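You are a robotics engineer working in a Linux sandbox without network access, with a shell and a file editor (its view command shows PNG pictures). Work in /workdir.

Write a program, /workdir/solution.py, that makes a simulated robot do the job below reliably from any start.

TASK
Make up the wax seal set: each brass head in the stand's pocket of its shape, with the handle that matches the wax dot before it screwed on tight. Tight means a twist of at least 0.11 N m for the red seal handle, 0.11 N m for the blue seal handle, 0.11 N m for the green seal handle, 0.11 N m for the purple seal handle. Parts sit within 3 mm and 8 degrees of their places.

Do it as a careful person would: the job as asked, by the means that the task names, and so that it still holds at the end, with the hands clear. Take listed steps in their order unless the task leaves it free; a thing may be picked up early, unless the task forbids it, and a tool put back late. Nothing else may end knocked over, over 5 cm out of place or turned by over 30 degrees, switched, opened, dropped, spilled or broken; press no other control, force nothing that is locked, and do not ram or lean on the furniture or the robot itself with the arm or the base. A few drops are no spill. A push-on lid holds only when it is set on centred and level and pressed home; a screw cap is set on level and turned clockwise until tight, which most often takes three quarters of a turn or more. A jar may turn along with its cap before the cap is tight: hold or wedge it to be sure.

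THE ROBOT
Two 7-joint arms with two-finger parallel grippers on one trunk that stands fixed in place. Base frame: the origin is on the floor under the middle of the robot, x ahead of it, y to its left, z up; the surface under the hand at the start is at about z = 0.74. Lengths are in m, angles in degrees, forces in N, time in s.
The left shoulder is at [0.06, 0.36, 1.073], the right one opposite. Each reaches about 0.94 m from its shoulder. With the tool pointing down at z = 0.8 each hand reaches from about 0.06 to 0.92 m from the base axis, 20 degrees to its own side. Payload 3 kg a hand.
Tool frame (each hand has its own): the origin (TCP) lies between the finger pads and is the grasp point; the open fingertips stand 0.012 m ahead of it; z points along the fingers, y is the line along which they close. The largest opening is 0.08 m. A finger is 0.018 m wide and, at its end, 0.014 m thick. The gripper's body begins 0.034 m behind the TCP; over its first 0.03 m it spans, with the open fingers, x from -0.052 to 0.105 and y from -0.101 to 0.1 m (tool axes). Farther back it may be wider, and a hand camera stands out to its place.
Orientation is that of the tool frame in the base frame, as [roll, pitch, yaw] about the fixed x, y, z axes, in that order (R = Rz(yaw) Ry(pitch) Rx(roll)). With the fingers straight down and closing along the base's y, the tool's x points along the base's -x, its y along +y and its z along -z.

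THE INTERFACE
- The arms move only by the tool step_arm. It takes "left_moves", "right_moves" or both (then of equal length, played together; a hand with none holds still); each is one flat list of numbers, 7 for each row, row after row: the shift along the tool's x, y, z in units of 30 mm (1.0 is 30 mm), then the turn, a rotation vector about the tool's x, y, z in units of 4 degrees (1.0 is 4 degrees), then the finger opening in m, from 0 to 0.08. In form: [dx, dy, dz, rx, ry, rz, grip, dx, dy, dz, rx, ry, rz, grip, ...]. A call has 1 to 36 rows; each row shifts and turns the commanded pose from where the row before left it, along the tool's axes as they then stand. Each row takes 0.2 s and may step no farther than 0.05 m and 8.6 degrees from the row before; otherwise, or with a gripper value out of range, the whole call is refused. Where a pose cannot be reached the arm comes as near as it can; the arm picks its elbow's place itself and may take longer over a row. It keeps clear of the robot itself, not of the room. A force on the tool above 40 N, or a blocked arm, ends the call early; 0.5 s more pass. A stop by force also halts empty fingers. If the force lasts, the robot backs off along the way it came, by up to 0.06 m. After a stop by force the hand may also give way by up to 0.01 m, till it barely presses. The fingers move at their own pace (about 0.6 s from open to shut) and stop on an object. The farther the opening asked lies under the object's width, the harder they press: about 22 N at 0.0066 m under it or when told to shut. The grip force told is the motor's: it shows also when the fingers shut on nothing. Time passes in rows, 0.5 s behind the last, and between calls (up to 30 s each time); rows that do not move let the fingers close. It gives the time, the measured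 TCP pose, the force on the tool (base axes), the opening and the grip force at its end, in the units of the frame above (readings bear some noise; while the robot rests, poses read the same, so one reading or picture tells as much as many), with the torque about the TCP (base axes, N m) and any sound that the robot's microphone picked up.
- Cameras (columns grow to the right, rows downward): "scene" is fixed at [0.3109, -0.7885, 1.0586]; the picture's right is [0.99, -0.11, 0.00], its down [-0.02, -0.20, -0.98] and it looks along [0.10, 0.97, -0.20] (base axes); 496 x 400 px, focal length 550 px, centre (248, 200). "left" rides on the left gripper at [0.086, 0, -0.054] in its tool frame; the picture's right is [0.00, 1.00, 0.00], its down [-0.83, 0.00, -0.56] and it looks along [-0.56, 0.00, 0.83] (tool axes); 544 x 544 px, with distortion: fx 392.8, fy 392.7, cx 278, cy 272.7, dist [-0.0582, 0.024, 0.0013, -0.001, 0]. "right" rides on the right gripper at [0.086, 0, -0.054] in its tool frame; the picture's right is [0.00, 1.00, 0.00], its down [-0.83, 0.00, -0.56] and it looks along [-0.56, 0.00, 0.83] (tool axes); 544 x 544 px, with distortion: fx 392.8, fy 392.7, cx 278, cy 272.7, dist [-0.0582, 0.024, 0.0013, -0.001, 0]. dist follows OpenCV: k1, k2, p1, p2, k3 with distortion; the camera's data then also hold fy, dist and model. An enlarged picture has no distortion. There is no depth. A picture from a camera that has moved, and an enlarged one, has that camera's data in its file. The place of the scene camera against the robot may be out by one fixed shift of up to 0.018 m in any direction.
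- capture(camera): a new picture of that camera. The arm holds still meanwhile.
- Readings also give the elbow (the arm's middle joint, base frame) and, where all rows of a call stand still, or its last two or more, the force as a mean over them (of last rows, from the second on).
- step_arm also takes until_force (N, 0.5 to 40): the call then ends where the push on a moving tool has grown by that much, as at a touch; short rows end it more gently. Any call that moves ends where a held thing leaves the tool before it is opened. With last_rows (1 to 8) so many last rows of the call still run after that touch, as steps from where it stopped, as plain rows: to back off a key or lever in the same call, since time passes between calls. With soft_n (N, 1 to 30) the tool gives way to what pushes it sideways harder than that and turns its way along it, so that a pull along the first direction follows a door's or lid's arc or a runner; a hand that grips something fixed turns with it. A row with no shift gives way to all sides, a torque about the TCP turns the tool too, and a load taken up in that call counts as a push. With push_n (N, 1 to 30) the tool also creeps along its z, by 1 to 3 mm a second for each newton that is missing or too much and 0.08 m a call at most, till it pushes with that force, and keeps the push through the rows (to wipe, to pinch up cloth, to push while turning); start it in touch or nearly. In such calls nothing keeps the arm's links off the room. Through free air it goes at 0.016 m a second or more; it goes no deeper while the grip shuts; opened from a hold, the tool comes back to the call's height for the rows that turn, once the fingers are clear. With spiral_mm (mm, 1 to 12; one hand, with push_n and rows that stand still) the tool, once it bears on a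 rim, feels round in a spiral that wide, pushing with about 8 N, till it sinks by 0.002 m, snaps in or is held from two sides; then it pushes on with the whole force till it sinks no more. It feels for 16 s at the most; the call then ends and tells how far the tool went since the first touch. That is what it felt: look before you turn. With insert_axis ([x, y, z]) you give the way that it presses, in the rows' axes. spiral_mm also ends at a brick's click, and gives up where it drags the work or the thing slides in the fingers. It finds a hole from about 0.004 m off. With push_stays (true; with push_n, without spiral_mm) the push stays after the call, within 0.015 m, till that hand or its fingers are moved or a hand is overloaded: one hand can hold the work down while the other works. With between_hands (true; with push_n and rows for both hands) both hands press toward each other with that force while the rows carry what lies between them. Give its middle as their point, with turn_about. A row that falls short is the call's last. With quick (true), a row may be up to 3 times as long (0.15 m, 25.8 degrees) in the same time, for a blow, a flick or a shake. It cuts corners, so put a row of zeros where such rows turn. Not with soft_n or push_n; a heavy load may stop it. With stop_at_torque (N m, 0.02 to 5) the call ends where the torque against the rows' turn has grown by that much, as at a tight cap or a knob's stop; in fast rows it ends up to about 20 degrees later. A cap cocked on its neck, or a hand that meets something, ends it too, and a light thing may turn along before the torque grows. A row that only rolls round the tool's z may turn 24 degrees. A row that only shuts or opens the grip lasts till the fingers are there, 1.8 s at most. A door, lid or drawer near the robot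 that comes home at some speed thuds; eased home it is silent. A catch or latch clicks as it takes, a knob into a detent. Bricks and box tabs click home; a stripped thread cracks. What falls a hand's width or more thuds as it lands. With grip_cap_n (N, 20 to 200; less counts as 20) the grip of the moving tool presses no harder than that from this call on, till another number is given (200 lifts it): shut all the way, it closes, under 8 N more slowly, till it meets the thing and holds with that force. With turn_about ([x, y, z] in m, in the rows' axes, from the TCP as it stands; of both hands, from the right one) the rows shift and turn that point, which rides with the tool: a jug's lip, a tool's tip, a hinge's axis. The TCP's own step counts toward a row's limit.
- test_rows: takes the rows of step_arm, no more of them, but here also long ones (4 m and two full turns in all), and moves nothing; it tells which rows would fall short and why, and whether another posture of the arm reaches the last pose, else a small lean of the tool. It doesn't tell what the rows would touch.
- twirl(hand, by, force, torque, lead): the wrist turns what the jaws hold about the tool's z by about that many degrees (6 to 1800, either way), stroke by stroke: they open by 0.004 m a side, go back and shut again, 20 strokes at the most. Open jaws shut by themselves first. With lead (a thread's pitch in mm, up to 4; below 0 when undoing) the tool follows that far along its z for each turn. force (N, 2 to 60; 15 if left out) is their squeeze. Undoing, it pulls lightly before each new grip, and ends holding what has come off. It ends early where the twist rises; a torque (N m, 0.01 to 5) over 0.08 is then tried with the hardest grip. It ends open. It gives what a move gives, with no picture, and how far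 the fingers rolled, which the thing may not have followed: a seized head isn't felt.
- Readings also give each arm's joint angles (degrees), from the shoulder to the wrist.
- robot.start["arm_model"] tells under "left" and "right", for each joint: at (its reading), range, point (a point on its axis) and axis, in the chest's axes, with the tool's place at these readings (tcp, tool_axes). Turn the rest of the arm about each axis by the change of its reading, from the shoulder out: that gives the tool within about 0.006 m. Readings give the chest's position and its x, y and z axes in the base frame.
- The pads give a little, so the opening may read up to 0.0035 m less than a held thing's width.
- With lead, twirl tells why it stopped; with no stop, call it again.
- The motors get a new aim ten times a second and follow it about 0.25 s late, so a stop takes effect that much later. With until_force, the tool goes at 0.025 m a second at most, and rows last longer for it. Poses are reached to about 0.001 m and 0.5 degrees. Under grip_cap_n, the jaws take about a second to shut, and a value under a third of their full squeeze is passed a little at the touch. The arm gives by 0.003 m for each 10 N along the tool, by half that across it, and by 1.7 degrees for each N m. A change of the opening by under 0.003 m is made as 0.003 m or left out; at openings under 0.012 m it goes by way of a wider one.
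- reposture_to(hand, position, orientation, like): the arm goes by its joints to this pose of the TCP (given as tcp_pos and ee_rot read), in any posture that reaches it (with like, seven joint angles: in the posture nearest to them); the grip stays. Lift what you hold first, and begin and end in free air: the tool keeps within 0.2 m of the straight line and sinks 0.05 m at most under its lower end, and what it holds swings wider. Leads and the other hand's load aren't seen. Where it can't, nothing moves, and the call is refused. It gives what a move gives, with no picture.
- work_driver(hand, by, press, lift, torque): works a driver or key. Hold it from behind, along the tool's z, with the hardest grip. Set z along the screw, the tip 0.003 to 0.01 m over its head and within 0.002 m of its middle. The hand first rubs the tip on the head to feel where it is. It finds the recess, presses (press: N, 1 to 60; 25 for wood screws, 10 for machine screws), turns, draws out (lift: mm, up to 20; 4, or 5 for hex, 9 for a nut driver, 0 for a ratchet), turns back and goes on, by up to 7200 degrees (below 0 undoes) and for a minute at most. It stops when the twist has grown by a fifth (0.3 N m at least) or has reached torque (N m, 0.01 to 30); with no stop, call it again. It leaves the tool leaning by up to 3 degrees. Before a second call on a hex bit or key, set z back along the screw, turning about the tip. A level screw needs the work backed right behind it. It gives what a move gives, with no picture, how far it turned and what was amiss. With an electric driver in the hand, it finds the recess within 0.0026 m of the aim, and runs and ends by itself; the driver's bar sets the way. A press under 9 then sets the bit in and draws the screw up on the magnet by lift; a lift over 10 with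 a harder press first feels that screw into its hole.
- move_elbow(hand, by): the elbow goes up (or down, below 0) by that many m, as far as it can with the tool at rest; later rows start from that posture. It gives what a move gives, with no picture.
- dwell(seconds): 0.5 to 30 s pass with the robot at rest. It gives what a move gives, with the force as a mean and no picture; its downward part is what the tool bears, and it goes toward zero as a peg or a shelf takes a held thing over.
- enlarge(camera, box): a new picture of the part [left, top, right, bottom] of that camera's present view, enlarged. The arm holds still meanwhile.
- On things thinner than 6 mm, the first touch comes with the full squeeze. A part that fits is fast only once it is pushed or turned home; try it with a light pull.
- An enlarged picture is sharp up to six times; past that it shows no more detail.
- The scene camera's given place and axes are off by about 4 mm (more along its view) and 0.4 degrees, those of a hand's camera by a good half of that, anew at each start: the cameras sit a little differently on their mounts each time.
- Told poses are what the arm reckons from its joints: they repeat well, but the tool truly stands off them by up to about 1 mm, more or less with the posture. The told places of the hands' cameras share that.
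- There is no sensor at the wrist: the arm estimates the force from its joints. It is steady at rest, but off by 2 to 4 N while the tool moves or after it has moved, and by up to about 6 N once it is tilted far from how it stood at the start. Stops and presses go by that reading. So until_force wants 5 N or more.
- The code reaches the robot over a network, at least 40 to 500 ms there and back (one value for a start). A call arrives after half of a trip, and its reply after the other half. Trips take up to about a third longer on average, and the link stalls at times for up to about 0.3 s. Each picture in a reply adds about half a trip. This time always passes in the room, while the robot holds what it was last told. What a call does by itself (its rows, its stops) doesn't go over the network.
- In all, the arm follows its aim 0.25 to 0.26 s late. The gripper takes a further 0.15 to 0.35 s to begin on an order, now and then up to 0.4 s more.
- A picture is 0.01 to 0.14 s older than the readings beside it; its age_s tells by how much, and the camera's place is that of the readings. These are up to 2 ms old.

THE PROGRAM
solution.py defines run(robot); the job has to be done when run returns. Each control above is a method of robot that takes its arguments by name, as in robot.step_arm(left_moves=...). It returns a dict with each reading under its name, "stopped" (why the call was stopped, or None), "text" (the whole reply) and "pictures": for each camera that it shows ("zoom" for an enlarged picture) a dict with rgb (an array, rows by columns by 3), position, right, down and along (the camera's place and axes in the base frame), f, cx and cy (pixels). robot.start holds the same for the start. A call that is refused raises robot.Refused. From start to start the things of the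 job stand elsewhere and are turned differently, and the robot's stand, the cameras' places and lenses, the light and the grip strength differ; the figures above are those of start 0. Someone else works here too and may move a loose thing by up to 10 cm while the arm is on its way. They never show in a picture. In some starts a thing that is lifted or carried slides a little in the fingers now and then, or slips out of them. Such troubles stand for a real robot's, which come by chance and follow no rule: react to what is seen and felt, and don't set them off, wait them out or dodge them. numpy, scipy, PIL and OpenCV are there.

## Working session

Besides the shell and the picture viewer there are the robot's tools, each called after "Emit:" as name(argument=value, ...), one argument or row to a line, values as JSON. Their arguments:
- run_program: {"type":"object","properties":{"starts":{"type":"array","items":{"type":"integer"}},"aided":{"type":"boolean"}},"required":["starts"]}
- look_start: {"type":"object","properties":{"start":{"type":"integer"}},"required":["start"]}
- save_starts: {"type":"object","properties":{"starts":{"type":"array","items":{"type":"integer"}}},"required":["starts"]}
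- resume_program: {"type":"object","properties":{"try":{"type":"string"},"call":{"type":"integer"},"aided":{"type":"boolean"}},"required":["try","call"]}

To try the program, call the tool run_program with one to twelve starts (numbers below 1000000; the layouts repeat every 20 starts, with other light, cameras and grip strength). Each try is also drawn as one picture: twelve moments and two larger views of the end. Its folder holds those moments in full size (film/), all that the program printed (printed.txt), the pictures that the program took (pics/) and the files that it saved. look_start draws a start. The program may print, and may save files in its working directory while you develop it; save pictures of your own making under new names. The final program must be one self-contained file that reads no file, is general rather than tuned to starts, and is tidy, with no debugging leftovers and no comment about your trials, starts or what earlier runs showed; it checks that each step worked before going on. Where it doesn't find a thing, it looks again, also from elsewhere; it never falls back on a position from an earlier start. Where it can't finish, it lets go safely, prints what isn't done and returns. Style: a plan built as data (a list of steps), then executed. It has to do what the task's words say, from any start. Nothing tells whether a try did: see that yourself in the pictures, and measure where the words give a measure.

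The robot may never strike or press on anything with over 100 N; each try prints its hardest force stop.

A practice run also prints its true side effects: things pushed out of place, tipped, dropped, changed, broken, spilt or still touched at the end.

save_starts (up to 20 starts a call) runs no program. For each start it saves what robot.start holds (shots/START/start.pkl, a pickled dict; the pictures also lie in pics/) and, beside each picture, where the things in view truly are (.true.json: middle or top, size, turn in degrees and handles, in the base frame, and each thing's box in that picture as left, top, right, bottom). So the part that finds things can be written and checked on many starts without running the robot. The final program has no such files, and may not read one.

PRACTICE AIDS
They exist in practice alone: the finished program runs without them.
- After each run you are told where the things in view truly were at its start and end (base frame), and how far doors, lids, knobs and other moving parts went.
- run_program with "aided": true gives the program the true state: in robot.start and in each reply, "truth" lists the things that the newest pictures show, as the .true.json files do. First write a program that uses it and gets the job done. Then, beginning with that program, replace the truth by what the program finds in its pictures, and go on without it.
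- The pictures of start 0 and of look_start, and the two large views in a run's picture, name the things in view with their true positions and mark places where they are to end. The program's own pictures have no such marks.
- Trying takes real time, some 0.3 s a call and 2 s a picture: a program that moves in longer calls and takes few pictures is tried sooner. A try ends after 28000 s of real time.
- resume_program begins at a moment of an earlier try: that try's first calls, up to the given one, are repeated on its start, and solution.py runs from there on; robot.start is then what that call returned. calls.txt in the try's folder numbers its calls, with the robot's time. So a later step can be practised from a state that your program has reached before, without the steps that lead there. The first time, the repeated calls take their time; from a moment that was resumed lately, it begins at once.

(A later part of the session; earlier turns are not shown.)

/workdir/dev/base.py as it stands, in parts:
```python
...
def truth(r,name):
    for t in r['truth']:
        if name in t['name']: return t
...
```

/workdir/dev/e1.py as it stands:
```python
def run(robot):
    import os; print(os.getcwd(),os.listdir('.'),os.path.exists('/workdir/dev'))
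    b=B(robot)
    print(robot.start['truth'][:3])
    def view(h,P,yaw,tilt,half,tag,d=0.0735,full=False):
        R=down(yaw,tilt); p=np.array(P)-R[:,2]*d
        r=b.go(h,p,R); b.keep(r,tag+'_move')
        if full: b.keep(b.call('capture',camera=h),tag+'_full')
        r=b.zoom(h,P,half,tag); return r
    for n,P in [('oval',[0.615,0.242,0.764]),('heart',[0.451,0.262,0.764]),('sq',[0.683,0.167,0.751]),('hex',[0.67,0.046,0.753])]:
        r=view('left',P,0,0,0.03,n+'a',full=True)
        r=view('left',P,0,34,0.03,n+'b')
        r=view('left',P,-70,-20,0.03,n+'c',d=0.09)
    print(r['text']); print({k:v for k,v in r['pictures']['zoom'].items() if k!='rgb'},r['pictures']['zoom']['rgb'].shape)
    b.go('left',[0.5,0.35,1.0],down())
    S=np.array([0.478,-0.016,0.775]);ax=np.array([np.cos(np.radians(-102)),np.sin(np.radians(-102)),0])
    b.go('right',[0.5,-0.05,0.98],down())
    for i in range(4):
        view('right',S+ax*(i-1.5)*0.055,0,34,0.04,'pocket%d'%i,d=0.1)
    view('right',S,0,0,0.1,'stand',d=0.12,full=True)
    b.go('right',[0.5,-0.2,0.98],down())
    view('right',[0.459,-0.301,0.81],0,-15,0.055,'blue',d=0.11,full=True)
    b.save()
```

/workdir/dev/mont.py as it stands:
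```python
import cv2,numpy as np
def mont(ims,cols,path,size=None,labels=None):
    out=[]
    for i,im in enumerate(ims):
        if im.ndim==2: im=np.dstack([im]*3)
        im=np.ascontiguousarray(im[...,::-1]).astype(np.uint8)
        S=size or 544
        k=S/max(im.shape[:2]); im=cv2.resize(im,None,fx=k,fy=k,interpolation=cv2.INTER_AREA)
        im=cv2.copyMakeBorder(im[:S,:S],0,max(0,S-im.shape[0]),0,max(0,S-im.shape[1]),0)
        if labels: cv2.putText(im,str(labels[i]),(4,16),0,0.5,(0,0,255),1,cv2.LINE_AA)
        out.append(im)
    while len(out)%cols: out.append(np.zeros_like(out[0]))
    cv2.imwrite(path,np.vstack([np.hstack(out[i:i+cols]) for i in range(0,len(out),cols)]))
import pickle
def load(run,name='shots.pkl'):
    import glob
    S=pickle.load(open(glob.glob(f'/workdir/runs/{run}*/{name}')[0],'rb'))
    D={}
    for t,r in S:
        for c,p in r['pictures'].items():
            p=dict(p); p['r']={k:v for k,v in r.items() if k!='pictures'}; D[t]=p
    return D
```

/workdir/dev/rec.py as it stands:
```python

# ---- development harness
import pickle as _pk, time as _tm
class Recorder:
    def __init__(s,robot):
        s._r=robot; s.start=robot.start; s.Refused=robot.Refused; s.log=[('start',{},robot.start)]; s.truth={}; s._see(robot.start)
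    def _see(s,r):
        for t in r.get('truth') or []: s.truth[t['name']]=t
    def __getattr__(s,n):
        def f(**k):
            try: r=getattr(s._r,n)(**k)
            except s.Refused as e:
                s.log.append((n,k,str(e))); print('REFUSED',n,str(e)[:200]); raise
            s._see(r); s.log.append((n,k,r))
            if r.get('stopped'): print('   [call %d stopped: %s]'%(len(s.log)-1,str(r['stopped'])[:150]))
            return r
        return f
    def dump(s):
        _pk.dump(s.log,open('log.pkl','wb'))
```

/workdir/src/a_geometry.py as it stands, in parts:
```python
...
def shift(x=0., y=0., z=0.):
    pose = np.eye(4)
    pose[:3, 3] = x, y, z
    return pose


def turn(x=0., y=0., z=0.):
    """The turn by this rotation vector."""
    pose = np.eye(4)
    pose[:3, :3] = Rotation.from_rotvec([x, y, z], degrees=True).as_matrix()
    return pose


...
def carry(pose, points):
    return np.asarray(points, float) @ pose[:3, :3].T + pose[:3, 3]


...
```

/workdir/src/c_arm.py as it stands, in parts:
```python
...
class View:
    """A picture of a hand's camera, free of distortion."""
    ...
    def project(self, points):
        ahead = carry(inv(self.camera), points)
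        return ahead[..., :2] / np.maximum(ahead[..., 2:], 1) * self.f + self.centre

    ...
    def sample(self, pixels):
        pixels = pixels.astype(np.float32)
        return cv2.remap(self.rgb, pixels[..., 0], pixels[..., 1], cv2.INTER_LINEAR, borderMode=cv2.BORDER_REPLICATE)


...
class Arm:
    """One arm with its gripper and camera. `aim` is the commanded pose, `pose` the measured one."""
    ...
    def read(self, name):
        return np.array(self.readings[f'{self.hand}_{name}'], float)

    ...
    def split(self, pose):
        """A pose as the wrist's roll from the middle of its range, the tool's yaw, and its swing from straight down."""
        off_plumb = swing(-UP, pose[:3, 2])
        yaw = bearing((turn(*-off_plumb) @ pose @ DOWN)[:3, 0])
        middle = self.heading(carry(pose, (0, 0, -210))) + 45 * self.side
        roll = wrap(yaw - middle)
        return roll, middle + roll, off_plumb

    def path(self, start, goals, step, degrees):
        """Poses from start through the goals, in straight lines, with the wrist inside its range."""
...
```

Emit:
run_program(
  starts=[0,1],
  aided=true,
)

```text
start 0: the program ran to its end; ended at 128 s after 87 calls; force stops 0; side effects: none; picture: runs/011_start0/film.png
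truly, at the start (base frame, m): wax seal stand middle [0.478, -0.016, 0.762], turned -102.0 degrees; square seal head middle [0.683, 0.167, 0.751], turned 61.0 degrees; heart seal head middle [0.451, 0.262, 0.764], turned -81.0 degrees; hexagon seal head middle [0.67, 0.046, 0.753], turned 81.0 degrees; oval seal head middle [0.615, 0.242, 0.764], turned 159.0 degrees; red seal handle middle [0.529, -0.243, 0.8], turned 174.0 degrees; blue seal handle middle [0.459, -0.301, 0.8], turned 174.0 degrees; green seal handle middle [0.523, -0.307, 0.8], turned 174.0 degrees; purple seal handle middle [0.466, -0.237, 0.8], turned 174.0 degrees; handle peg holder middle [0.494, -0.272, 0.76], turned -96.0 degrees; card scrap middle [0.724, 0.242, 0.741], turned -176.0 degrees; card blank middle [0.769, 0.398, 0.741], turned -97.0 degrees; beige project mat middle [0.518, -0.038, 0.744], turned -96.0 degrees; rubber stamp middle [0.691, -0.197, 0.753], turned -89.0 degrees; ink cube middle [0.835, 0.251, 0.755], turned -106.0 degrees; rubber stamp middle [0.758, -0.133, 0.753], turned -95.0 degrees
truly, at the end (base frame, m): wax seal stand middle [0.478, -0.016, 0.762], turned -102.0 degrees; square seal head middle [0.683, 0.167, 0.751], turned 61.0 degrees; heart seal head middle [0.451, 0.262, 0.764], turned -81.0 degrees; hexagon seal head middle [0.67, 0.046, 0.753], turned 81.0 degrees; oval seal head middle [0.615, 0.242, 0.764], turned 159.0 degrees; red seal handle middle [0.529, -0.243, 0.8], turned 174.0 degrees; blue seal handle middle [0.459, -0.301, 0.8], turned 174.0 degrees; green seal handle middle [0.523, -0.307, 0.8], turned 174.0 degrees; purple seal handle middle [0.466, -0.237, 0.8], turned 174.0 degrees; handle peg holder middle [0.494, -0.272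, 0.76], turned -96.0 degrees; beige project mat middle [0.518, -0.038, 0.744], turned -96.0 degrees; rubber stamp middle [0.691, -0.197, 0.753], turned -89.0 degrees; envelope middle [0.697, -0.348, 0.741], turned -94.0 degrees; rubber stamp middle [0.758, -0.133, 0.753], turned -95.0 degrees
truly, parts that move: stamp platform lid turns from 0 (shut) to 168 (open) degrees: -0.8 at the start, -0.8 to -0.8 on the way, -0.8 at the end
t 127.3 28

start 1: the program ran to its end; ended at 112 s after 87 calls; force stops 0; side effects: none; picture: runs/011_start1/film.png
truly, at the start (base frame, m): wax seal stand middle [0.606, -0.034, 0.762], turned 6.0 degrees; square seal head middle [0.463, 0.199, 0.764], turned 38.0 degrees; heart seal head middle [0.41, 0.086, 0.764], turned 144.0 degrees; hexagon seal head middle [0.622, 0.069, 0.764], turned 150.0 degrees; oval seal head middle [0.65, 0.161, 0.76], turned 3.0 degrees; red seal handle middle [0.515, -0.229, 0.8], turned 174.0 degrees; blue seal handle middle [0.445, -0.286, 0.8], turned 174.0 degrees; green seal handle middle [0.509, -0.292, 0.8], turned 174.0 degrees; purple seal handle middle [0.451, -0.222, 0.8], turned 174.0 degrees; handle peg holder middle [0.48, -0.257, 0.76], turned -96.0 degrees; card scrap middle [0.709, 0.218, 0.741], turned -176.0 degrees; rubber stamp middle [0.676, -0.221, 0.753], turned -89.0 degrees; beige project mat middle [0.503, -0.023, 0.744], turned -96.0 degrees; card blank middle [0.73, 0.015, 0.741], turned -92.0 degrees; ink cube middle [0.821, 0.227, 0.755], turned -106.0 degrees; envelope middle [0.682, -0.373, 0.741], turned -94.0 degrees
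truly, at the end (base frame, m): wax seal stand middle [0.606, -0.034, 0.762], turned 6.0 degrees; square seal head middle [0.463, 0.199, 0.764], turned 38.0 degrees; heart seal head middle [0.41, 0.086, 0.764], turned 144.0 degrees; hexagon seal head middle [0.622, 0.069, 0.764], turned 150.0 degrees; oval seal head middle [0.65, 0.161, 0.76], turned 3.0 degrees; red seal handle middle [0.515, -0.229, 0.8], turned 174.0 degrees; blue seal handle middle [0.445, -0.286, 0.8], turned 174.0 degrees; green seal handle middle [0.509, -0.292, 0.8], turned 174.0 degrees; purple seal handle middle [0.451, -0.222, 0.8], turned 174.0 degrees; handle peg holder middle [0.48, -0.257, 0.76], turned -96.0 degrees; rubber stamp middle [0.676, -0.221, 0.753], turned -89.0 degrees; beige project mat middle [0.503, -0.023, 0.744], turned -96.0 degrees; rubber stamp middle [0.743, -0.157, 0.753], turned -96.0 degrees; card blank middle [0.73, 0.015, 0.741], turned -92.0 degrees; open ink pad middle [0.857, -0.219, 0.747], turned -96.0 degrees
truly, parts that move: stamp platform lid turns from 0 (shut) to 168 (open) degrees: -0.8 at the start, -0.8 to -0.8 on the way, -0.8 at the end
t 111.7 28
```

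```bash
cd /workdir
cat > dev/data.py <<'E'
import sys,glob,pickle,types; sys.path.insert(0,'/workdir/dev')
from mont import mont
import numpy as np,cv2
np.set_printoptions(precision=2,suppress=True,linewidth=200)
S=types.ModuleType('S'); exec(compile(''.join(open(f).read() for f in sorted(glob.glob('/workdir/src/*.py'))),'/tmp/sol.py','exec'),S.__dict__)
open('/tmp/sol.py','w').write(''.join(open(f).read() for f in sorted(glob.glob('/workdir/src/*.py'))))
def sets(): return sorted(glob.glob('/workdir/runs/01[123]_start*'),key=lambda s:int(s.split('start')[1]))
def load(d):
    log=pickle.load(open(d+'/log.pkl','rb'));tags,truth=pickle.load(open(d+'/tags.pkl','rb'))
    rb=types.SimpleNamespace(start=log[0][2]);arms={h:S.Arm(rb,h,dict(rb.start)) for h in('left','right')};V={}
    for tag,i,h,T,op in tags:
        v=S.View(log[i][2]['pictures']['zoom'],arms[h]);v.tool=T;v.opening=op;v.raw=log[i][2]['pictures']['zoom']['rgb'];V.setdefault(tag.replace(' seal',''),[]).append(v)
    return V,{k.replace(' seal',''):t for k,t in truth.items()},arms
E
python3 - <<'E'
import sys; sys.path.insert(0,'dev')
from data import *
V,T,A=load(sets()[1])
mont([v.raw for k in V for v in V[k]],7,'v/a.png',270)
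E
```

```text
(no output)
```

View /workdir/v/a.png

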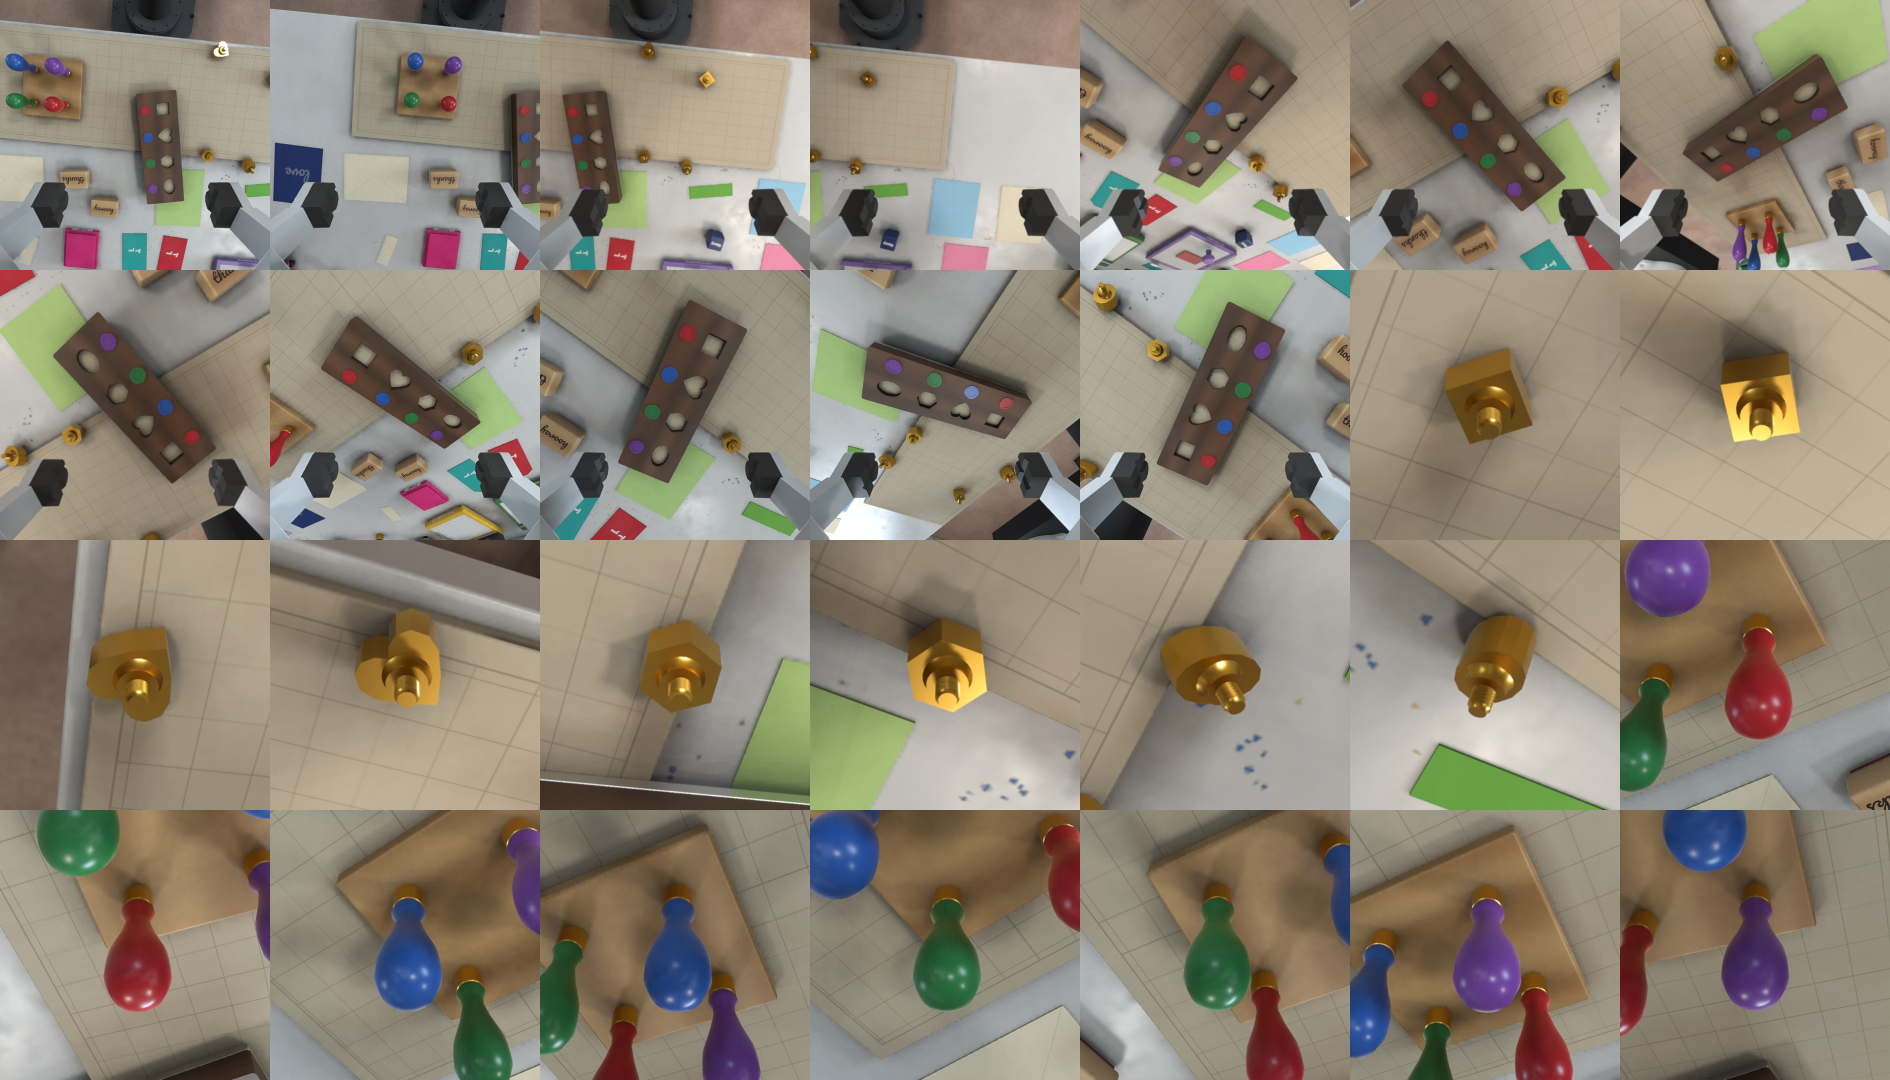

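Emit:
run_program(
  starts=[22,24,25,26,29,31,35,37,38,33],
  aided=true,
)

```text
start 22: the program ran to its end; ended at 103 s after 83 calls; force stops 0; side effects: none; picture: runs/012_start22/film.png
truly, at the start (base frame, m): wax seal stand middle [0.716, 0.053, 0.762], turned 107.0 degrees; square seal head middle [0.617, 0.243, 0.764], turned -82.0 degrees; heart seal head middle [0.511, -0.045, 0.764], turned 56.0 degrees; hexagon seal head middle [0.465, 0.298, 0.764], turned -20.0 degrees; oval seal head middle [0.55, 0.361, 0.764], turned 57.0 degrees; red seal handle middle [0.654, -0.181, 0.8], turned -175.0 degrees; blue seal handle middle [0.596, -0.251, 0.8], turned -175.0 degrees; green seal handle middle [0.66, -0.245, 0.8], turned -175.0 degrees; purple seal handle middle [0.591, -0.187, 0.8], turned -175.0 degrees; handle peg holder middle [0.625, -0.216, 0.76], turned -85.0 degrees; card scrap middle [0.754, 0.307, 0.741], turned -165.0 degrees; rubber stamp middle [0.803, -0.131, 0.753], turned -79.0 degrees; beige project mat middle [0.604, 0.018, 0.744], turned -85.0 degrees; card blank middle [0.811, 0.111, 0.741], turned -81.0 degrees; envelope middle [0.836, -0.278, 0.741], turned -83.0 degrees; ink cube middle [0.862, 0.337, 0.755], turned -95.0 degrees
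truly, at the end (base frame, m): wax seal stand middle [0.716, 0.053, 0.762], turned 107.0 degrees; square seal head middle [0.617, 0.243, 0.764], turned -82.0 degrees; heart seal head middle [0.511, -0.045, 0.764], turned 56.0 degrees; hexagon seal head middle [0.465, 0.298, 0.764], turned -20.0 degrees; oval seal head middle [0.55, 0.361, 0.764], turned 57.0 degrees; red seal handle middle [0.654, -0.181, 0.8], turned -175.0 degrees; blue seal handle middle [0.596, -0.251, 0.8], turned -175.0 degrees; green seal handle middle [0.66, -0.245, 0.8], turned -175.0 degrees; purple seal handle middle [0.591, -0.187, 0.8], turned -175.0 degrees; handle peg holder middle [0.625, -0.216, 0.76], turned -85.0 degrees; rubber stamp middle [0.803, -0.131, 0.753], turned -79.0 degrees; beige project mat middle [0.604, 0.018, 0.744], turned -85.0 degrees; envelope middle [0.836, -0.278, 0.741], turned -83.0 degrees; rubber stamp middle [0.857, -0.055, 0.753], turned -85.0 degrees; powdered card middle [0.862, -0.457, 0.741], turned -87.0 degrees; card blank middle [0.811, 0.111, 0.741], turned -81.0 degrees
no reach stand left 814
no reach stand right 865
t 102.4 26

start 24: the program ran to its end; ended at 109 s after 85 calls; force stops 0; side effects: none; picture: runs/012_start24/film.png
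truly, at the start (base frame, m): wax seal stand middle [0.587, 0.166, 0.762], turned -15.0 degrees; square seal head middle [0.519, -0.036, 0.764], turned 86.0 degrees; heart seal head middle [0.566, 0.006, 0.764], turned 123.0 degrees; hexagon seal head middle [0.42, 0.275, 0.764], turned 42.0 degrees; oval seal head middle [0.546, 0.297, 0.764], turned 130.0 degrees; red seal handle middle [0.488, -0.239, 0.8], turned 179.0 degrees; blue seal handle middle [0.423, -0.302, 0.8], turned 179.0 degrees; green seal handle middle [0.487, -0.303, 0.8], turned 179.0 degrees; purple seal handle middle [0.424, -0.238, 0.8], turned 179.0 degrees; handle peg holder middle [0.456, -0.27, 0.76], turned -91.0 degrees; rubber stamp middle [0.652, -0.229, 0.753], turned -85.0 degrees; rubber stamp middle [0.713, -0.16, 0.753], turned -91.0 degrees; beige project mat middle [0.459, -0.035, 0.744], turned -91.0 degrees; card scrap middle [0.65, 0.211, 0.741], turned -171.0 degrees; card blank middle [0.683, 0.371, 0.741], turned -92.0 degrees; envelope middle [0.669, -0.379, 0.741], turned -89.0 degrees
truly, at the end (base frame, m): wax seal stand middle [0.587, 0.166, 0.762], turned -15.0 degrees; square seal head middle [0.519, -0.036, 0.764], turned 86.0 degrees; heart seal head middle [0.566, 0.006, 0.764], turned 123.0 degrees; hexagon seal head middle [0.42, 0.275, 0.764], turned 42.0 degrees; oval seal head middle [0.546, 0.297, 0.764], turned 130.0 degrees; red seal handle middle [0.488, -0.239, 0.8], turned 179.0 degrees; blue seal handle middle [0.423, -0.302, 0.8], turned 179.0 degrees; green seal handle middle [0.487, -0.303, 0.8], turned 179.0 degrees; purple seal handle middle [0.424, -0.238, 0.8], turned 179.0 degrees; handle peg holder middle [0.456, -0.27, 0.76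], turned -91.0 degrees; rubber stamp middle [0.652, -0.229, 0.753], turned -85.0 degrees; beige project mat middle [0.459, -0.035, 0.744], turned -91.0 degrees; envelope middle [0.669, -0.379, 0.741], turned -89.0 degrees; rubber stamp middle [0.713, -0.16, 0.753], turned -91.0 degrees; card blank middle [0.686, 0.53, 0.741], turned -89.0 degrees; card blank middle [0.687, 0.01, 0.741], turned -87.0 degrees
truly, parts that move: stamp platform lid turns from 0 (shut) to 168 (open) degrees: -0.8 at the start, -0.8 to -0.8 on the way, -0.8 at the end
no reach stand right 835
t 108.6 27

start 25: the program ran to its end; ended at 130 s after 87 calls; force stops 0; side effects: none; picture: runs/012_start25/film.png
truly, at the start (base frame, m): wax seal stand middle [0.427, -0.048, 0.762], turned -93.0 degrees; square seal head middle [0.445, 0.234, 0.764], turned -162.0 degrees; heart seal head middle [0.513, -0.046, 0.764], turned -94.0 degrees; hexagon seal head middle [0.585, 0.056, 0.759], turned -29.0 degrees; oval seal head middle [0.347, -0.056, 0.764], turned 44.0 degrees; red seal handle middle [0.467, -0.253, 0.8], turned 177.0 degrees; blue seal handle middle [0.4, -0.313, 0.8], turned 177.0 degrees; green seal handle middle [0.464, -0.317, 0.8], turned 177.0 degrees; purple seal handle middle [0.403, -0.249, 0.8], turned 177.0 degrees; handle peg holder middle [0.433, -0.283, 0.76], turned -93.0 degrees; beige project mat middle [0.447, -0.049, 0.744], turned -93.0 degrees; card blank middle [0.672, -0.001, 0.741], turned -90.0 degrees; card scrap middle [0.644, 0.2, 0.741], turned -173.0 degrees; rubber stamp middle [0.628, -0.239, 0.753], turned -87.0 degrees; envelope middle [0.64, -0.39, 0.741], turned -91.0 degrees; rubber stamp middle [0.692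, -0.173, 0.753], turned -93.0 degrees
truly, at the end (base frame, m): wax seal stand middle [0.427, -0.048, 0.762], turned -93.0 degrees; square seal head middle [0.445, 0.234, 0.764], turned -162.0 degrees; heart seal head middle [0.513, -0.046, 0.764], turned -94.0 degrees; hexagon seal head middle [0.585, 0.056, 0.759], turned -29.0 degrees; oval seal head middle [0.347, -0.056, 0.764], turned 44.0 degrees; red seal handle middle [0.467, -0.253, 0.8], turned 177.0 degrees; blue seal handle middle [0.4, -0.313, 0.8], turned 177.0 degrees; green seal handle middle [0.464, -0.317, 0.8], turned 177.0 degrees; purple seal handle middle [0.403, -0.249, 0.8], turned 177.0 degrees; handle peg holder middle [0.433, -0.283, 0.76], turned -93.0 degrees; rubber stamp middle [0.628, -0.239, 0.753], turned -87.0 degrees; beige project mat middle [0.447, -0.049, 0.744], turned -93.0 degrees; rubber stamp middle [0.692, -0.173, 0.753], turned -93.0 degrees; card blank middle [0.672, -0.001, 0.741], turned -90.0 degrees; open ink pad middle [0.809, -0.23, 0.747], turned -93.0 degrees
t 129.9 28

start 26: the program ran to its end; ended at 122 s after 87 calls; force stops 0; side effects: none; picture: runs/012_start26/film.png
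truly, at the start (base frame, m): wax seal stand middle [0.57, -0.003, 0.762], turned -95.0 degrees; square seal head middle [0.683, -0.009, 0.764], turned 165.0 degrees; heart seal head middle [0.74, 0.251, 0.76], turned -100.0 degrees; hexagon seal head middle [0.515, 0.282, 0.764], turned -97.0 degrees; oval seal head middle [0.676, 0.201, 0.764], turned 10.0 degrees; red seal handle middle [0.605, -0.21, 0.8], turned 175.0 degrees; blue seal handle middle [0.536, -0.268, 0.8], turned 175.0 degrees; green seal handle middle [0.6, -0.274, 0.8], turned 175.0 degrees; purple seal handle middle [0.541, -0.205, 0.8], turned 175.0 degrees; handle peg holder middle [0.57, -0.239, 0.76], turned -95.0 degrees; card scrap middle [0.793, 0.232, 0.741], turned -175.0 degrees; rubber stamp middle [0.762, -0.207, 0.753], turned -89.0 degrees; card blank middle [0.837, 0.388, 0.741], turned -97.0 degrees; envelope middle [0.768, -0.359, 0.741], turned -93.0 degrees; rubber stamp middle [0.828, -0.143, 0.753], turned -95.0 degrees; ink cube middle [0.904, 0.241, 0.755], turned -105.0 degrees
truly, at the end (base frame, m): wax seal stand middle [0.57, -0.003, 0.762], turned -95.0 degrees; square seal head middle [0.683, -0.009, 0.764], turned 165.0 degrees; heart seal head middle [0.74, 0.251, 0.76], turned -100.0 degrees; hexagon seal head middle [0.515, 0.282, 0.764], turned -97.0 degrees; oval seal head middle [0.676, 0.201, 0.764], turned 10.0 degrees; red seal handle middle [0.605, -0.21, 0.8], turned 175.0 degrees; blue seal handle middle [0.536, -0.268, 0.8], turned 175.0 degrees; green seal handle middle [0.6, -0.274, 0.8], turned 175.0 degrees; purple seal handle middle [0.541, -0.205, 0.8], turned 175.0 degrees; handle peg holder middle [0.57, -0.239, 0.76], turned -95.0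 degrees; rubber stamp middle [0.762, -0.207, 0.753], turned -89.0 degrees; beige project mat middle [0.59, -0.005, 0.744], turned -95.0 degrees; envelope middle [0.768, -0.359, 0.741], turned -93.0 degrees; rubber stamp middle [0.828, -0.143, 0.753], turned -95.0 degrees; powdered card middle [0.761, -0.539, 0.741], turned -97.0 degrees; card blank middle [0.814, 0.029, 0.741], turned -92.0 degrees
t 121.8 28

start 29: the program ran to its end; ended at 145 s after 87 calls; force stops 0; side effects: none; picture: runs/012_start29/film.png
truly, at the start (base frame, m): wax seal stand middle [0.524, -0.035, 0.762], turned 162.0 degrees; square seal head middle [0.629, 0.056, 0.758], turned -104.0 degrees; heart seal head middle [0.457, 0.321, 0.764], turned 99.0 degrees; hexagon seal head middle [0.53, 0.355, 0.764], turned 103.0 degrees; oval seal head middle [0.448, 0.142, 0.764], turned -49.0 degrees; red seal handle middle [0.505, -0.208, 0.8], turned 175.0 degrees; blue seal handle middle [0.436, -0.267, 0.8], turned 175.0 degrees; green seal handle middle [0.5, -0.272, 0.8], turned 175.0 degrees; purple seal handle middle [0.442, -0.203, 0.8], turned 175.0 degrees; handle peg holder middle [0.471, -0.238, 0.76], turned -95.0 degrees; card scrap middle [0.692, 0.241, 0.741], turned -175.0 degrees; beige project mat middle [0.49, -0.003, 0.744], turned -95.0 degrees; rubber stamp middle [0.667, -0.198, 0.753], turned -88.0 degrees; card blank middle [0.716, 0.039, 0.741], turned -91.0 degrees; envelope middle [0.675, -0.349, 0.741], turned -93.0 degrees; ink cube middle [0.803, 0.252, 0.755], turned -105.0 degrees
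truly, at the end (base frame, m): wax seal stand middle [0.524, -0.035, 0.762], turned 162.0 degrees; square seal head middle [0.629, 0.056, 0.758], turned -104.0 degrees; heart seal head middle [0.457, 0.321, 0.764], turned 99.0 degrees; hexagon seal head middle [0.53, 0.355, 0.764], turned 103.0 degrees; oval seal head middle [0.448, 0.142, 0.764], turned -49.0 degrees; red seal handle middle [0.505, -0.208, 0.8], turned 175.0 degrees; blue seal handle middle [0.436, -0.267, 0.8], turned 175.0 degrees; green seal handle middle [0.5, -0.272, 0.8], turned 175.0 degrees; purple seal handle middle [0.442, -0.203, 0.8], turned 175.0 degrees; handle peg holder middle [0.471, -0.238, 0.76], turned -95.0 degrees; rubber stamp middle [0.667, -0.198, 0.753], turned -88.0 degrees; beige project mat middle [0.49, -0.003, 0.744], turned -95.0 degrees; envelope middle [0.675, -0.349, 0.741], turned -93.0 degrees; rubber stamp middle [0.732, -0.133, 0.753], turned -95.0 degrees; powdered card middle [0.67, -0.529, 0.741], turned -97.0 degrees; card blank middle [0.716, 0.039, 0.741], turned -91.0 degrees
t 144.2 28

start 31: the program ran to its end; ended at 131 s after 81 calls; force stops 0; side effects: none; picture: runs/012_start31/film.png
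truly, at the start (base frame, m): wax seal stand middle [0.684, 0.237, 0.762], turned -170.0 degrees; square seal head middle [0.781, 0.37, 0.758], turned -36.0 degrees; heart seal head middle [0.529, 0.043, 0.764], turned 157.0 degrees; hexagon seal head middle [0.765, 0.112, 0.759], turned -1.0 degrees; oval seal head middle [0.527, -0.017, 0.764], turned -106.0 degrees; red seal handle middle [0.655, -0.126, 0.8], turned 177.0 degrees; blue seal handle middle [0.588, -0.187, 0.8], turned 177.0 degrees; green seal handle middle [0.652, -0.19, 0.8], turned 177.0 degrees; purple seal handle middle [0.591, -0.123, 0.8], turned 177.0 degrees; handle peg holder middle [0.622, -0.157, 0.76], turned -93.0 degrees; beige project mat middle [0.633, 0.078, 0.744], turned -93.0 degrees; card scrap middle [0.838, 0.332, 0.741], turned -173.0 degrees; card blank middle [0.868, 0.13, 0.741], turned -89.0 degrees; card blank middle [0.876, 0.49, 0.741], turned -94.0 degrees; ink cube middle [0.949, 0.346, 0.755], turned -103.0 degrees; rubber stamp middle [0.826, -0.108, 0.753], turned -87.0 degrees
truly, at the end (base frame, m): wax seal stand middle [0.684, 0.237, 0.762], turned -170.0 degrees; square seal head middle [0.781, 0.37, 0.758], turned -36.0 degrees; heart seal head middle [0.529, 0.043, 0.764], turned 157.0 degrees; hexagon seal head middle [0.765, 0.112, 0.759], turned -1.0 degrees; oval seal head middle [0.527, -0.017, 0.764], turned -106.0 degrees; red seal handle middle [0.655, -0.126, 0.8], turned 177.0 degrees; blue seal handle middle [0.588, -0.187, 0.8], turned 177.0 degrees; green seal handle middle [0.652, -0.19, 0.8], turned 177.0 degrees; purple seal handle middle [0.591, -0.123, 0.8], turned 177.0 degrees; handle peg holder middle [0.622, -0.157, 0.76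], turned -93.0 degrees; beige project mat middle [0.633, 0.078, 0.744], turned -93.0 degrees; rubber stamp middle [0.826, -0.108, 0.753], turned -87.0 degrees; rubber stamp middle [0.89, -0.041, 0.753], turned -93.0 degrees; card blank middle [0.868, 0.13, 0.741], turned -89.0 degrees
no reach stand right 854
no reach stand right 954
no reach stand right 864
t 130.3 25

start 35: the program ran to its end; ended at 115 s after 85 calls; force stops 0; side effects: none; picture: runs/012_start35/film.png
truly, at the start (base frame, m): wax seal stand middle [0.629, 0.154, 0.762], turned -173.0 degrees; square seal head middle [0.569, 0.4, 0.764], turned -126.0 degrees; heart seal head middle [0.653, 0.339, 0.758], turned 45.0 degrees; hexagon seal head middle [0.639, 0.063, 0.764], turned 38.0 degrees; oval seal head middle [0.454, 0.274, 0.764], turned -171.0 degrees; red seal handle middle [0.592, -0.111, 0.8], turned -174.0 degrees; blue seal handle middle [0.534, -0.181, 0.8], turned -174.0 degrees; green seal handle middle [0.598, -0.175, 0.8], turned -174.0 degrees; purple seal handle middle [0.528, -0.117, 0.8], turned -174.0 degrees; handle peg holder middle [0.563, -0.146, 0.76], turned -84.0 degrees; rubber stamp middle [0.752, -0.123, 0.753], turned -79.0 degrees; envelope middle [0.784, -0.271, 0.741], turned -84.0 degrees; rubber stamp middle [0.807, -0.049, 0.753], turned -86.0 degrees; card scrap middle [0.709, 0.315, 0.741], turned -166.0 degrees; beige project mat middle [0.54, 0.088, 0.744], turned -84.0 degrees; card blank middle [0.727, 0.477, 0.741], turned -87.0 degrees
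truly, at the end (base frame, m): wax seal stand middle [0.629, 0.154, 0.762], turned -173.0 degrees; square seal head middle [0.569, 0.4, 0.764], turned -126.0 degrees; heart seal head middle [0.653, 0.339, 0.758], turned 45.0 degrees; hexagon seal head middle [0.639, 0.063, 0.764], turned 38.0 degrees; oval seal head middle [0.454, 0.274, 0.764], turned -171.0 degrees; red seal handle middle [0.592, -0.111, 0.8], turned -174.0 degrees; blue seal handle middle [0.534, -0.181, 0.8], turned -174.0 degrees; green seal handle middle [0.598, -0.175, 0.8], turned -174.0 degrees; purple seal handle middle [0.528, -0.117, 0.8], turned -174.0 degrees; handle peg holder middle [0.563, -0.146, 0.76], turned -84.0 degrees; rubber stamp middle [0.752, -0.123, 0.753], turned -79.0 degrees; beige project mat middle [0.54, 0.088, 0.744], turned -84.0 degrees; envelope middle [0.784, -0.271, 0.741], turned -84.0 degrees; rubber stamp middle [0.807, -0.049, 0.753], turned -86.0 degrees; card blank middle [0.715, 0.636, 0.741], turned -84.0 degrees; card blank middle [0.755, 0.169, 0.741], turned -81.0 degrees
no reach stand right 857
t 114.9 27

start 37: the program ran to its end; ended at 116 s after 87 calls; force stops 0; side effects: none; picture: runs/012_start37/film.png
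truly, at the start (base frame, m): wax seal stand middle [0.541, 0.006, 0.762], turned 74.0 degrees; square seal head middle [0.491, 0.332, 0.764], turned -10.0 degrees; heart seal head middle [0.71, 0.117, 0.761], turned -125.0 degrees; hexagon seal head middle [0.601, 0.344, 0.764], turned 170.0 degrees; oval seal head middle [0.61, 0.227, 0.764], turned -21.0 degrees; red seal handle middle [0.591, -0.211, 0.8], turned 176.0 degrees; blue seal handle middle [0.523, -0.27, 0.8], turned 176.0 degrees; green seal handle middle [0.587, -0.275, 0.8], turned 176.0 degrees; purple seal handle middle [0.527, -0.206, 0.8], turned 176.0 degrees; handle peg holder middle [0.557, -0.24, 0.76], turned -94.0 degrees; beige project mat middle [0.574, -0.006, 0.744], turned -94.0 degrees; rubber stamp middle [0.753, -0.199, 0.753], turned -88.0 degrees; card scrap middle [0.773, 0.241, 0.741], turned -174.0 degrees; envelope middle [0.762, -0.35, 0.741], turned -92.0 degrees; card blank middle [0.815, 0.398, 0.741], turned -95.0 degrees; rubber stamp middle [0.817, -0.133, 0.753], turned -94.0 degrees
truly, at the end (base frame, m): wax seal stand middle [0.541, 0.006, 0.762], turned 74.0 degrees; square seal head middle [0.491, 0.332, 0.764], turned -10.0 degrees; heart seal head middle [0.71, 0.117, 0.761], turned -125.0 degrees; hexagon seal head middle [0.601, 0.344, 0.764], turned 170.0 degrees; oval seal head middle [0.61, 0.227, 0.764], turned -21.0 degrees; red seal handle middle [0.591, -0.211, 0.8], turned 176.0 degrees; blue seal handle middle [0.523, -0.27, 0.8], turned 176.0 degrees; green seal handle middle [0.587, -0.275, 0.8], turned 176.0 degrees; purple seal handle middle [0.527, -0.206, 0.8], turned 176.0 degrees; handle peg holder middle [0.557, -0.24, 0.76],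 turned -94.0 degrees; rubber stamp middle [0.753, -0.199, 0.753], turned -88.0 degrees; beige project mat middle [0.574, -0.006, 0.744], turned -94.0 degrees; envelope middle [0.762, -0.35, 0.741], turned -92.0 degrees; rubber stamp middle [0.817, -0.133, 0.753], turned -94.0 degrees; card blank middle [0.799, 0.038, 0.741], turned -90.0 degrees
t 115.7 28

start 38: the program ran to its end; ended at 113 s after 87 calls; force stops 0; side effects: none; picture: runs/012_start38/film.png
truly, at the start (base frame, m): wax seal stand middle [0.626, 0.01, 0.762], turned 0.0 degrees; square seal head middle [0.635, 0.414, 0.764], turned 54.0 degrees; heart seal head middle [0.523, 0.142, 0.764], turned 16.0 degrees; hexagon seal head middle [0.691, 0.247, 0.764], turned 127.0 degrees; oval seal head middle [0.499, 0.38, 0.764], turned -61.0 degrees; red seal handle middle [0.603, -0.154, 0.8], turned 176.0 degrees; blue seal handle middle [0.536, -0.213, 0.8], turned 176.0 degrees; green seal handle middle [0.599, -0.217, 0.8], turned 176.0 degrees; purple seal handle middle [0.54, -0.15, 0.8], turned 176.0 degrees; handle peg holder middle [0.569, -0.183, 0.76], turned -94.0 degrees; card scrap middle [0.794, 0.316, 0.741], turned -174.0 degrees; beige project mat middle [0.584, 0.051, 0.744], turned -94.0 degrees; card blank middle [0.835, 0.473, 0.741], turned -95.0 degrees; card blank middle [0.82, 0.114, 0.741], turned -90.0 degrees; ink cube middle [0.905, 0.328, 0.755], turned -104.0 degrees; rubber stamp middle [0.774, -0.124, 0.753], turned -88.0 degrees
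truly, at the end (base frame, m): wax seal stand middle [0.626, 0.01, 0.762], turned 0.0 degrees; square seal head middle [0.635, 0.414, 0.764], turned 54.0 degrees; heart seal head middle [0.523, 0.142, 0.764], turned 16.0 degrees; hexagon seal head middle [0.691, 0.247, 0.764], turned 127.0 degrees; oval seal head middle [0.499, 0.38, 0.764], turned -61.0 degrees; red seal handle middle [0.603, -0.154, 0.8], turned 176.0 degrees; blue seal handle middle [0.536, -0.213, 0.8], turned 176.0 degrees; green seal handle middle [0.599, -0.217, 0.8], turned 176.0 degrees; purple seal handle middle [0.54, -0.15, 0.8], turned 176.0 degrees; handle peg holder middle [0.569, -0.183, 0.76], turned -94.0 degrees; beige project mat middle [0.584, 0.051, 0.744], turned -94.0 degrees; rubber stamp middle [0.774, -0.124, 0.753], turned -88.0 degrees; rubber stamp middle [0.838, -0.058, 0.753], turned -94.0 degrees; card blank middle [0.82, 0.114, 0.741], turned -90.0 degrees
t 112.8 28

start 33: the program ran to its end; ended at 119 s after 87 calls; force stops 0; side effects: none; picture: runs/012_start33/film.png
truly, at the start (base frame, m): wax seal stand middle [0.613, 0.06, 0.762], turned 15.0 degrees; square seal head middle [0.573, 0.353, 0.764], turned 153.0 degrees; heart seal head middle [0.607, 0.406, 0.764], turned 47.0 degrees; hexagon seal head middle [0.534, 0.41, 0.764], turned -120.0 degrees; oval seal head middle [0.709, 0.394, 0.764], turned 15.0 degrees; red seal handle middle [0.644, -0.138, 0.8], turned -179.0 degrees; blue seal handle middle [0.581, -0.204, 0.8], turned -179.0 degrees; green seal handle middle [0.645, -0.202, 0.8], turned -179.0 degrees; purple seal handle middle [0.58, -0.14, 0.8], turned -179.0 degrees; handle peg holder middle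 [0.612, -0.171, 0.76], turned -89.0 degrees; rubber stamp middle [0.803, -0.112, 0.753], turned -82.0 degrees; beige project mat middle [0.607, 0.064, 0.744], turned -89.0 degrees; envelope middle [0.826, -0.261, 0.741], turned -87.0 degrees; rubber stamp middle [0.862, -0.04, 0.753], turned -89.0 degrees; card scrap middle [0.783, 0.328, 0.741], turned -169.0 degrees
truly, at the end (base frame, m): wax seal stand middle [0.613, 0.06, 0.762], turned 15.0 degrees; square seal head middle [0.573, 0.353, 0.764], turned 153.0 degrees; heart seal head middle [0.607, 0.406, 0.764], turned 47.0 degrees; hexagon seal head middle [0.534, 0.41, 0.764], turned -120.0 degrees; oval seal head middle [0.709, 0.394, 0.764], turned 15.0 degrees; red seal handle middle [0.644, -0.138, 0.8], turned -179.0 degrees; blue seal handle middle [0.581, -0.204, 0.8], turned -179.0 degrees; green seal handle middle [0.645, -0.202, 0.8], turned -179.0 degrees; purple seal handle middle [0.58, -0.14, 0.8], turned -179.0 degrees; handle peg holder middle [0.612, -0.171, 0.76], turned -89.0 degrees; rubber stamp middle [0.803, -0.112, 0.753], turned -82.0 degrees; beige project mat middle [0.607, 0.064, 0.744], turned -89.0 degrees; envelope middle [0.826, -0.261, 0.741], turned -87.0 degrees; rubber stamp middle [0.862, -0.04, 0.753], turned -89.0 degrees; card blank middle [0.828, 0.129, 0.741], turned -85.0 degrees; open ink pad middle [0.983, -0.088, 0.747], turned -89.0 degrees
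truly, parts that move: dies drawer slides from 0 (shut) to 304 (open) mm: 0 at the start, 0 to 0 on the way, 0 at the end
t 118.5 28
```

```bash
cd /workdir && python3 - <<'E'
import sys; sys.path.insert(0,'dev')
from data import *
ims=[]
for d in sets():
    V,T,A=load(d)
    ims+=[V['survey'][0].raw,V['survey'][2].raw]
    def col(v,P,r=2):
        u=v.project(np.array(P,float));
        if (u<5).any() or (u>538).any(): return np.full(3,np.nan)
        x,y=u.astype(int);return v.rgb[y-r:y+r+1,x-r:x+r+1].mean((0,1))
    m=T['beige project mat'];M=S.shift(*np.array(m['centre'])*1e3)@S.turn(z=m['yaw'])
    g=np.array([(x,y,5) for x in range(-370,371,20) for y in range(-100,101,20)])
    out=[]
    for v in V['survey']:
        u=v.project(S.carry(M,g));ok=((u>5)&(u<[538,360])).all(1);c=np.median(v.sample(u[None])[0][ok],0);out.append('%3d %.2f %.2f'%(c[1],np.log(c[0]/c[1]),np.log(c[2]/c[1])))
    print(d[-2:],'mat',' | '.join(out))
mont(ims,6,'v/a.png',310)
E
```

```text
t0 mat 145 0.06 -0.13 | 150 0.06 -0.13 | 219 0.05 -0.11 | 232 0.04 -0.11
t1 mat 151 0.04 -0.12 | 138 0.05 -0.12 | 154 0.08 -0.16 | 154 0.08 -0.15
22 mat 161 0.00 -0.07 | 165 0.01 -0.06 | 150 -0.02 -0.07 | 149 -0.02 -0.07
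24 mat 146 0.01 -0.08 | 143 0.01 -0.09 | 146 -0.01 -0.07 | 143 -0.01 -0.07
25 mat 181 0.09 -0.15 | 171 0.11 -0.14 | 145 0.06 -0.16 | 143 0.06 -0.15
26 mat 147 0.05 -0.11 | 146 0.04 -0.07 | 153 0.03 -0.10 | 164 0.03 -0.10
29 mat 139 0.01 -0.11 | 135 0.02 -0.11 | 141 0.07 -0.17 | 158 0.06 -0.13
31 mat 157 0.04 -0.16 | 170 0.04 -0.15 | 169 0.05 -0.11 | 167 0.05 -0.10
33 mat 151 0.05 -0.10 | 164 0.06 -0.10 | 146 0.01 -0.10 | 167 0.00 -0.09
35 mat 156 -0.03 -0.08 | 155 -0.03 -0.08 | 132 0.05 -0.13 | 143 0.04 -0.12
37 mat 154 0.04 -0.11 | 177 0.04 -0.11 | 143 0.06 -0.14 | 150 0.07 -0.13
38 mat 152 0.05 -0.13 | 172 0.05 -0.12 | 154 0.04 -0.13 | 163 0.05 -0.13
```

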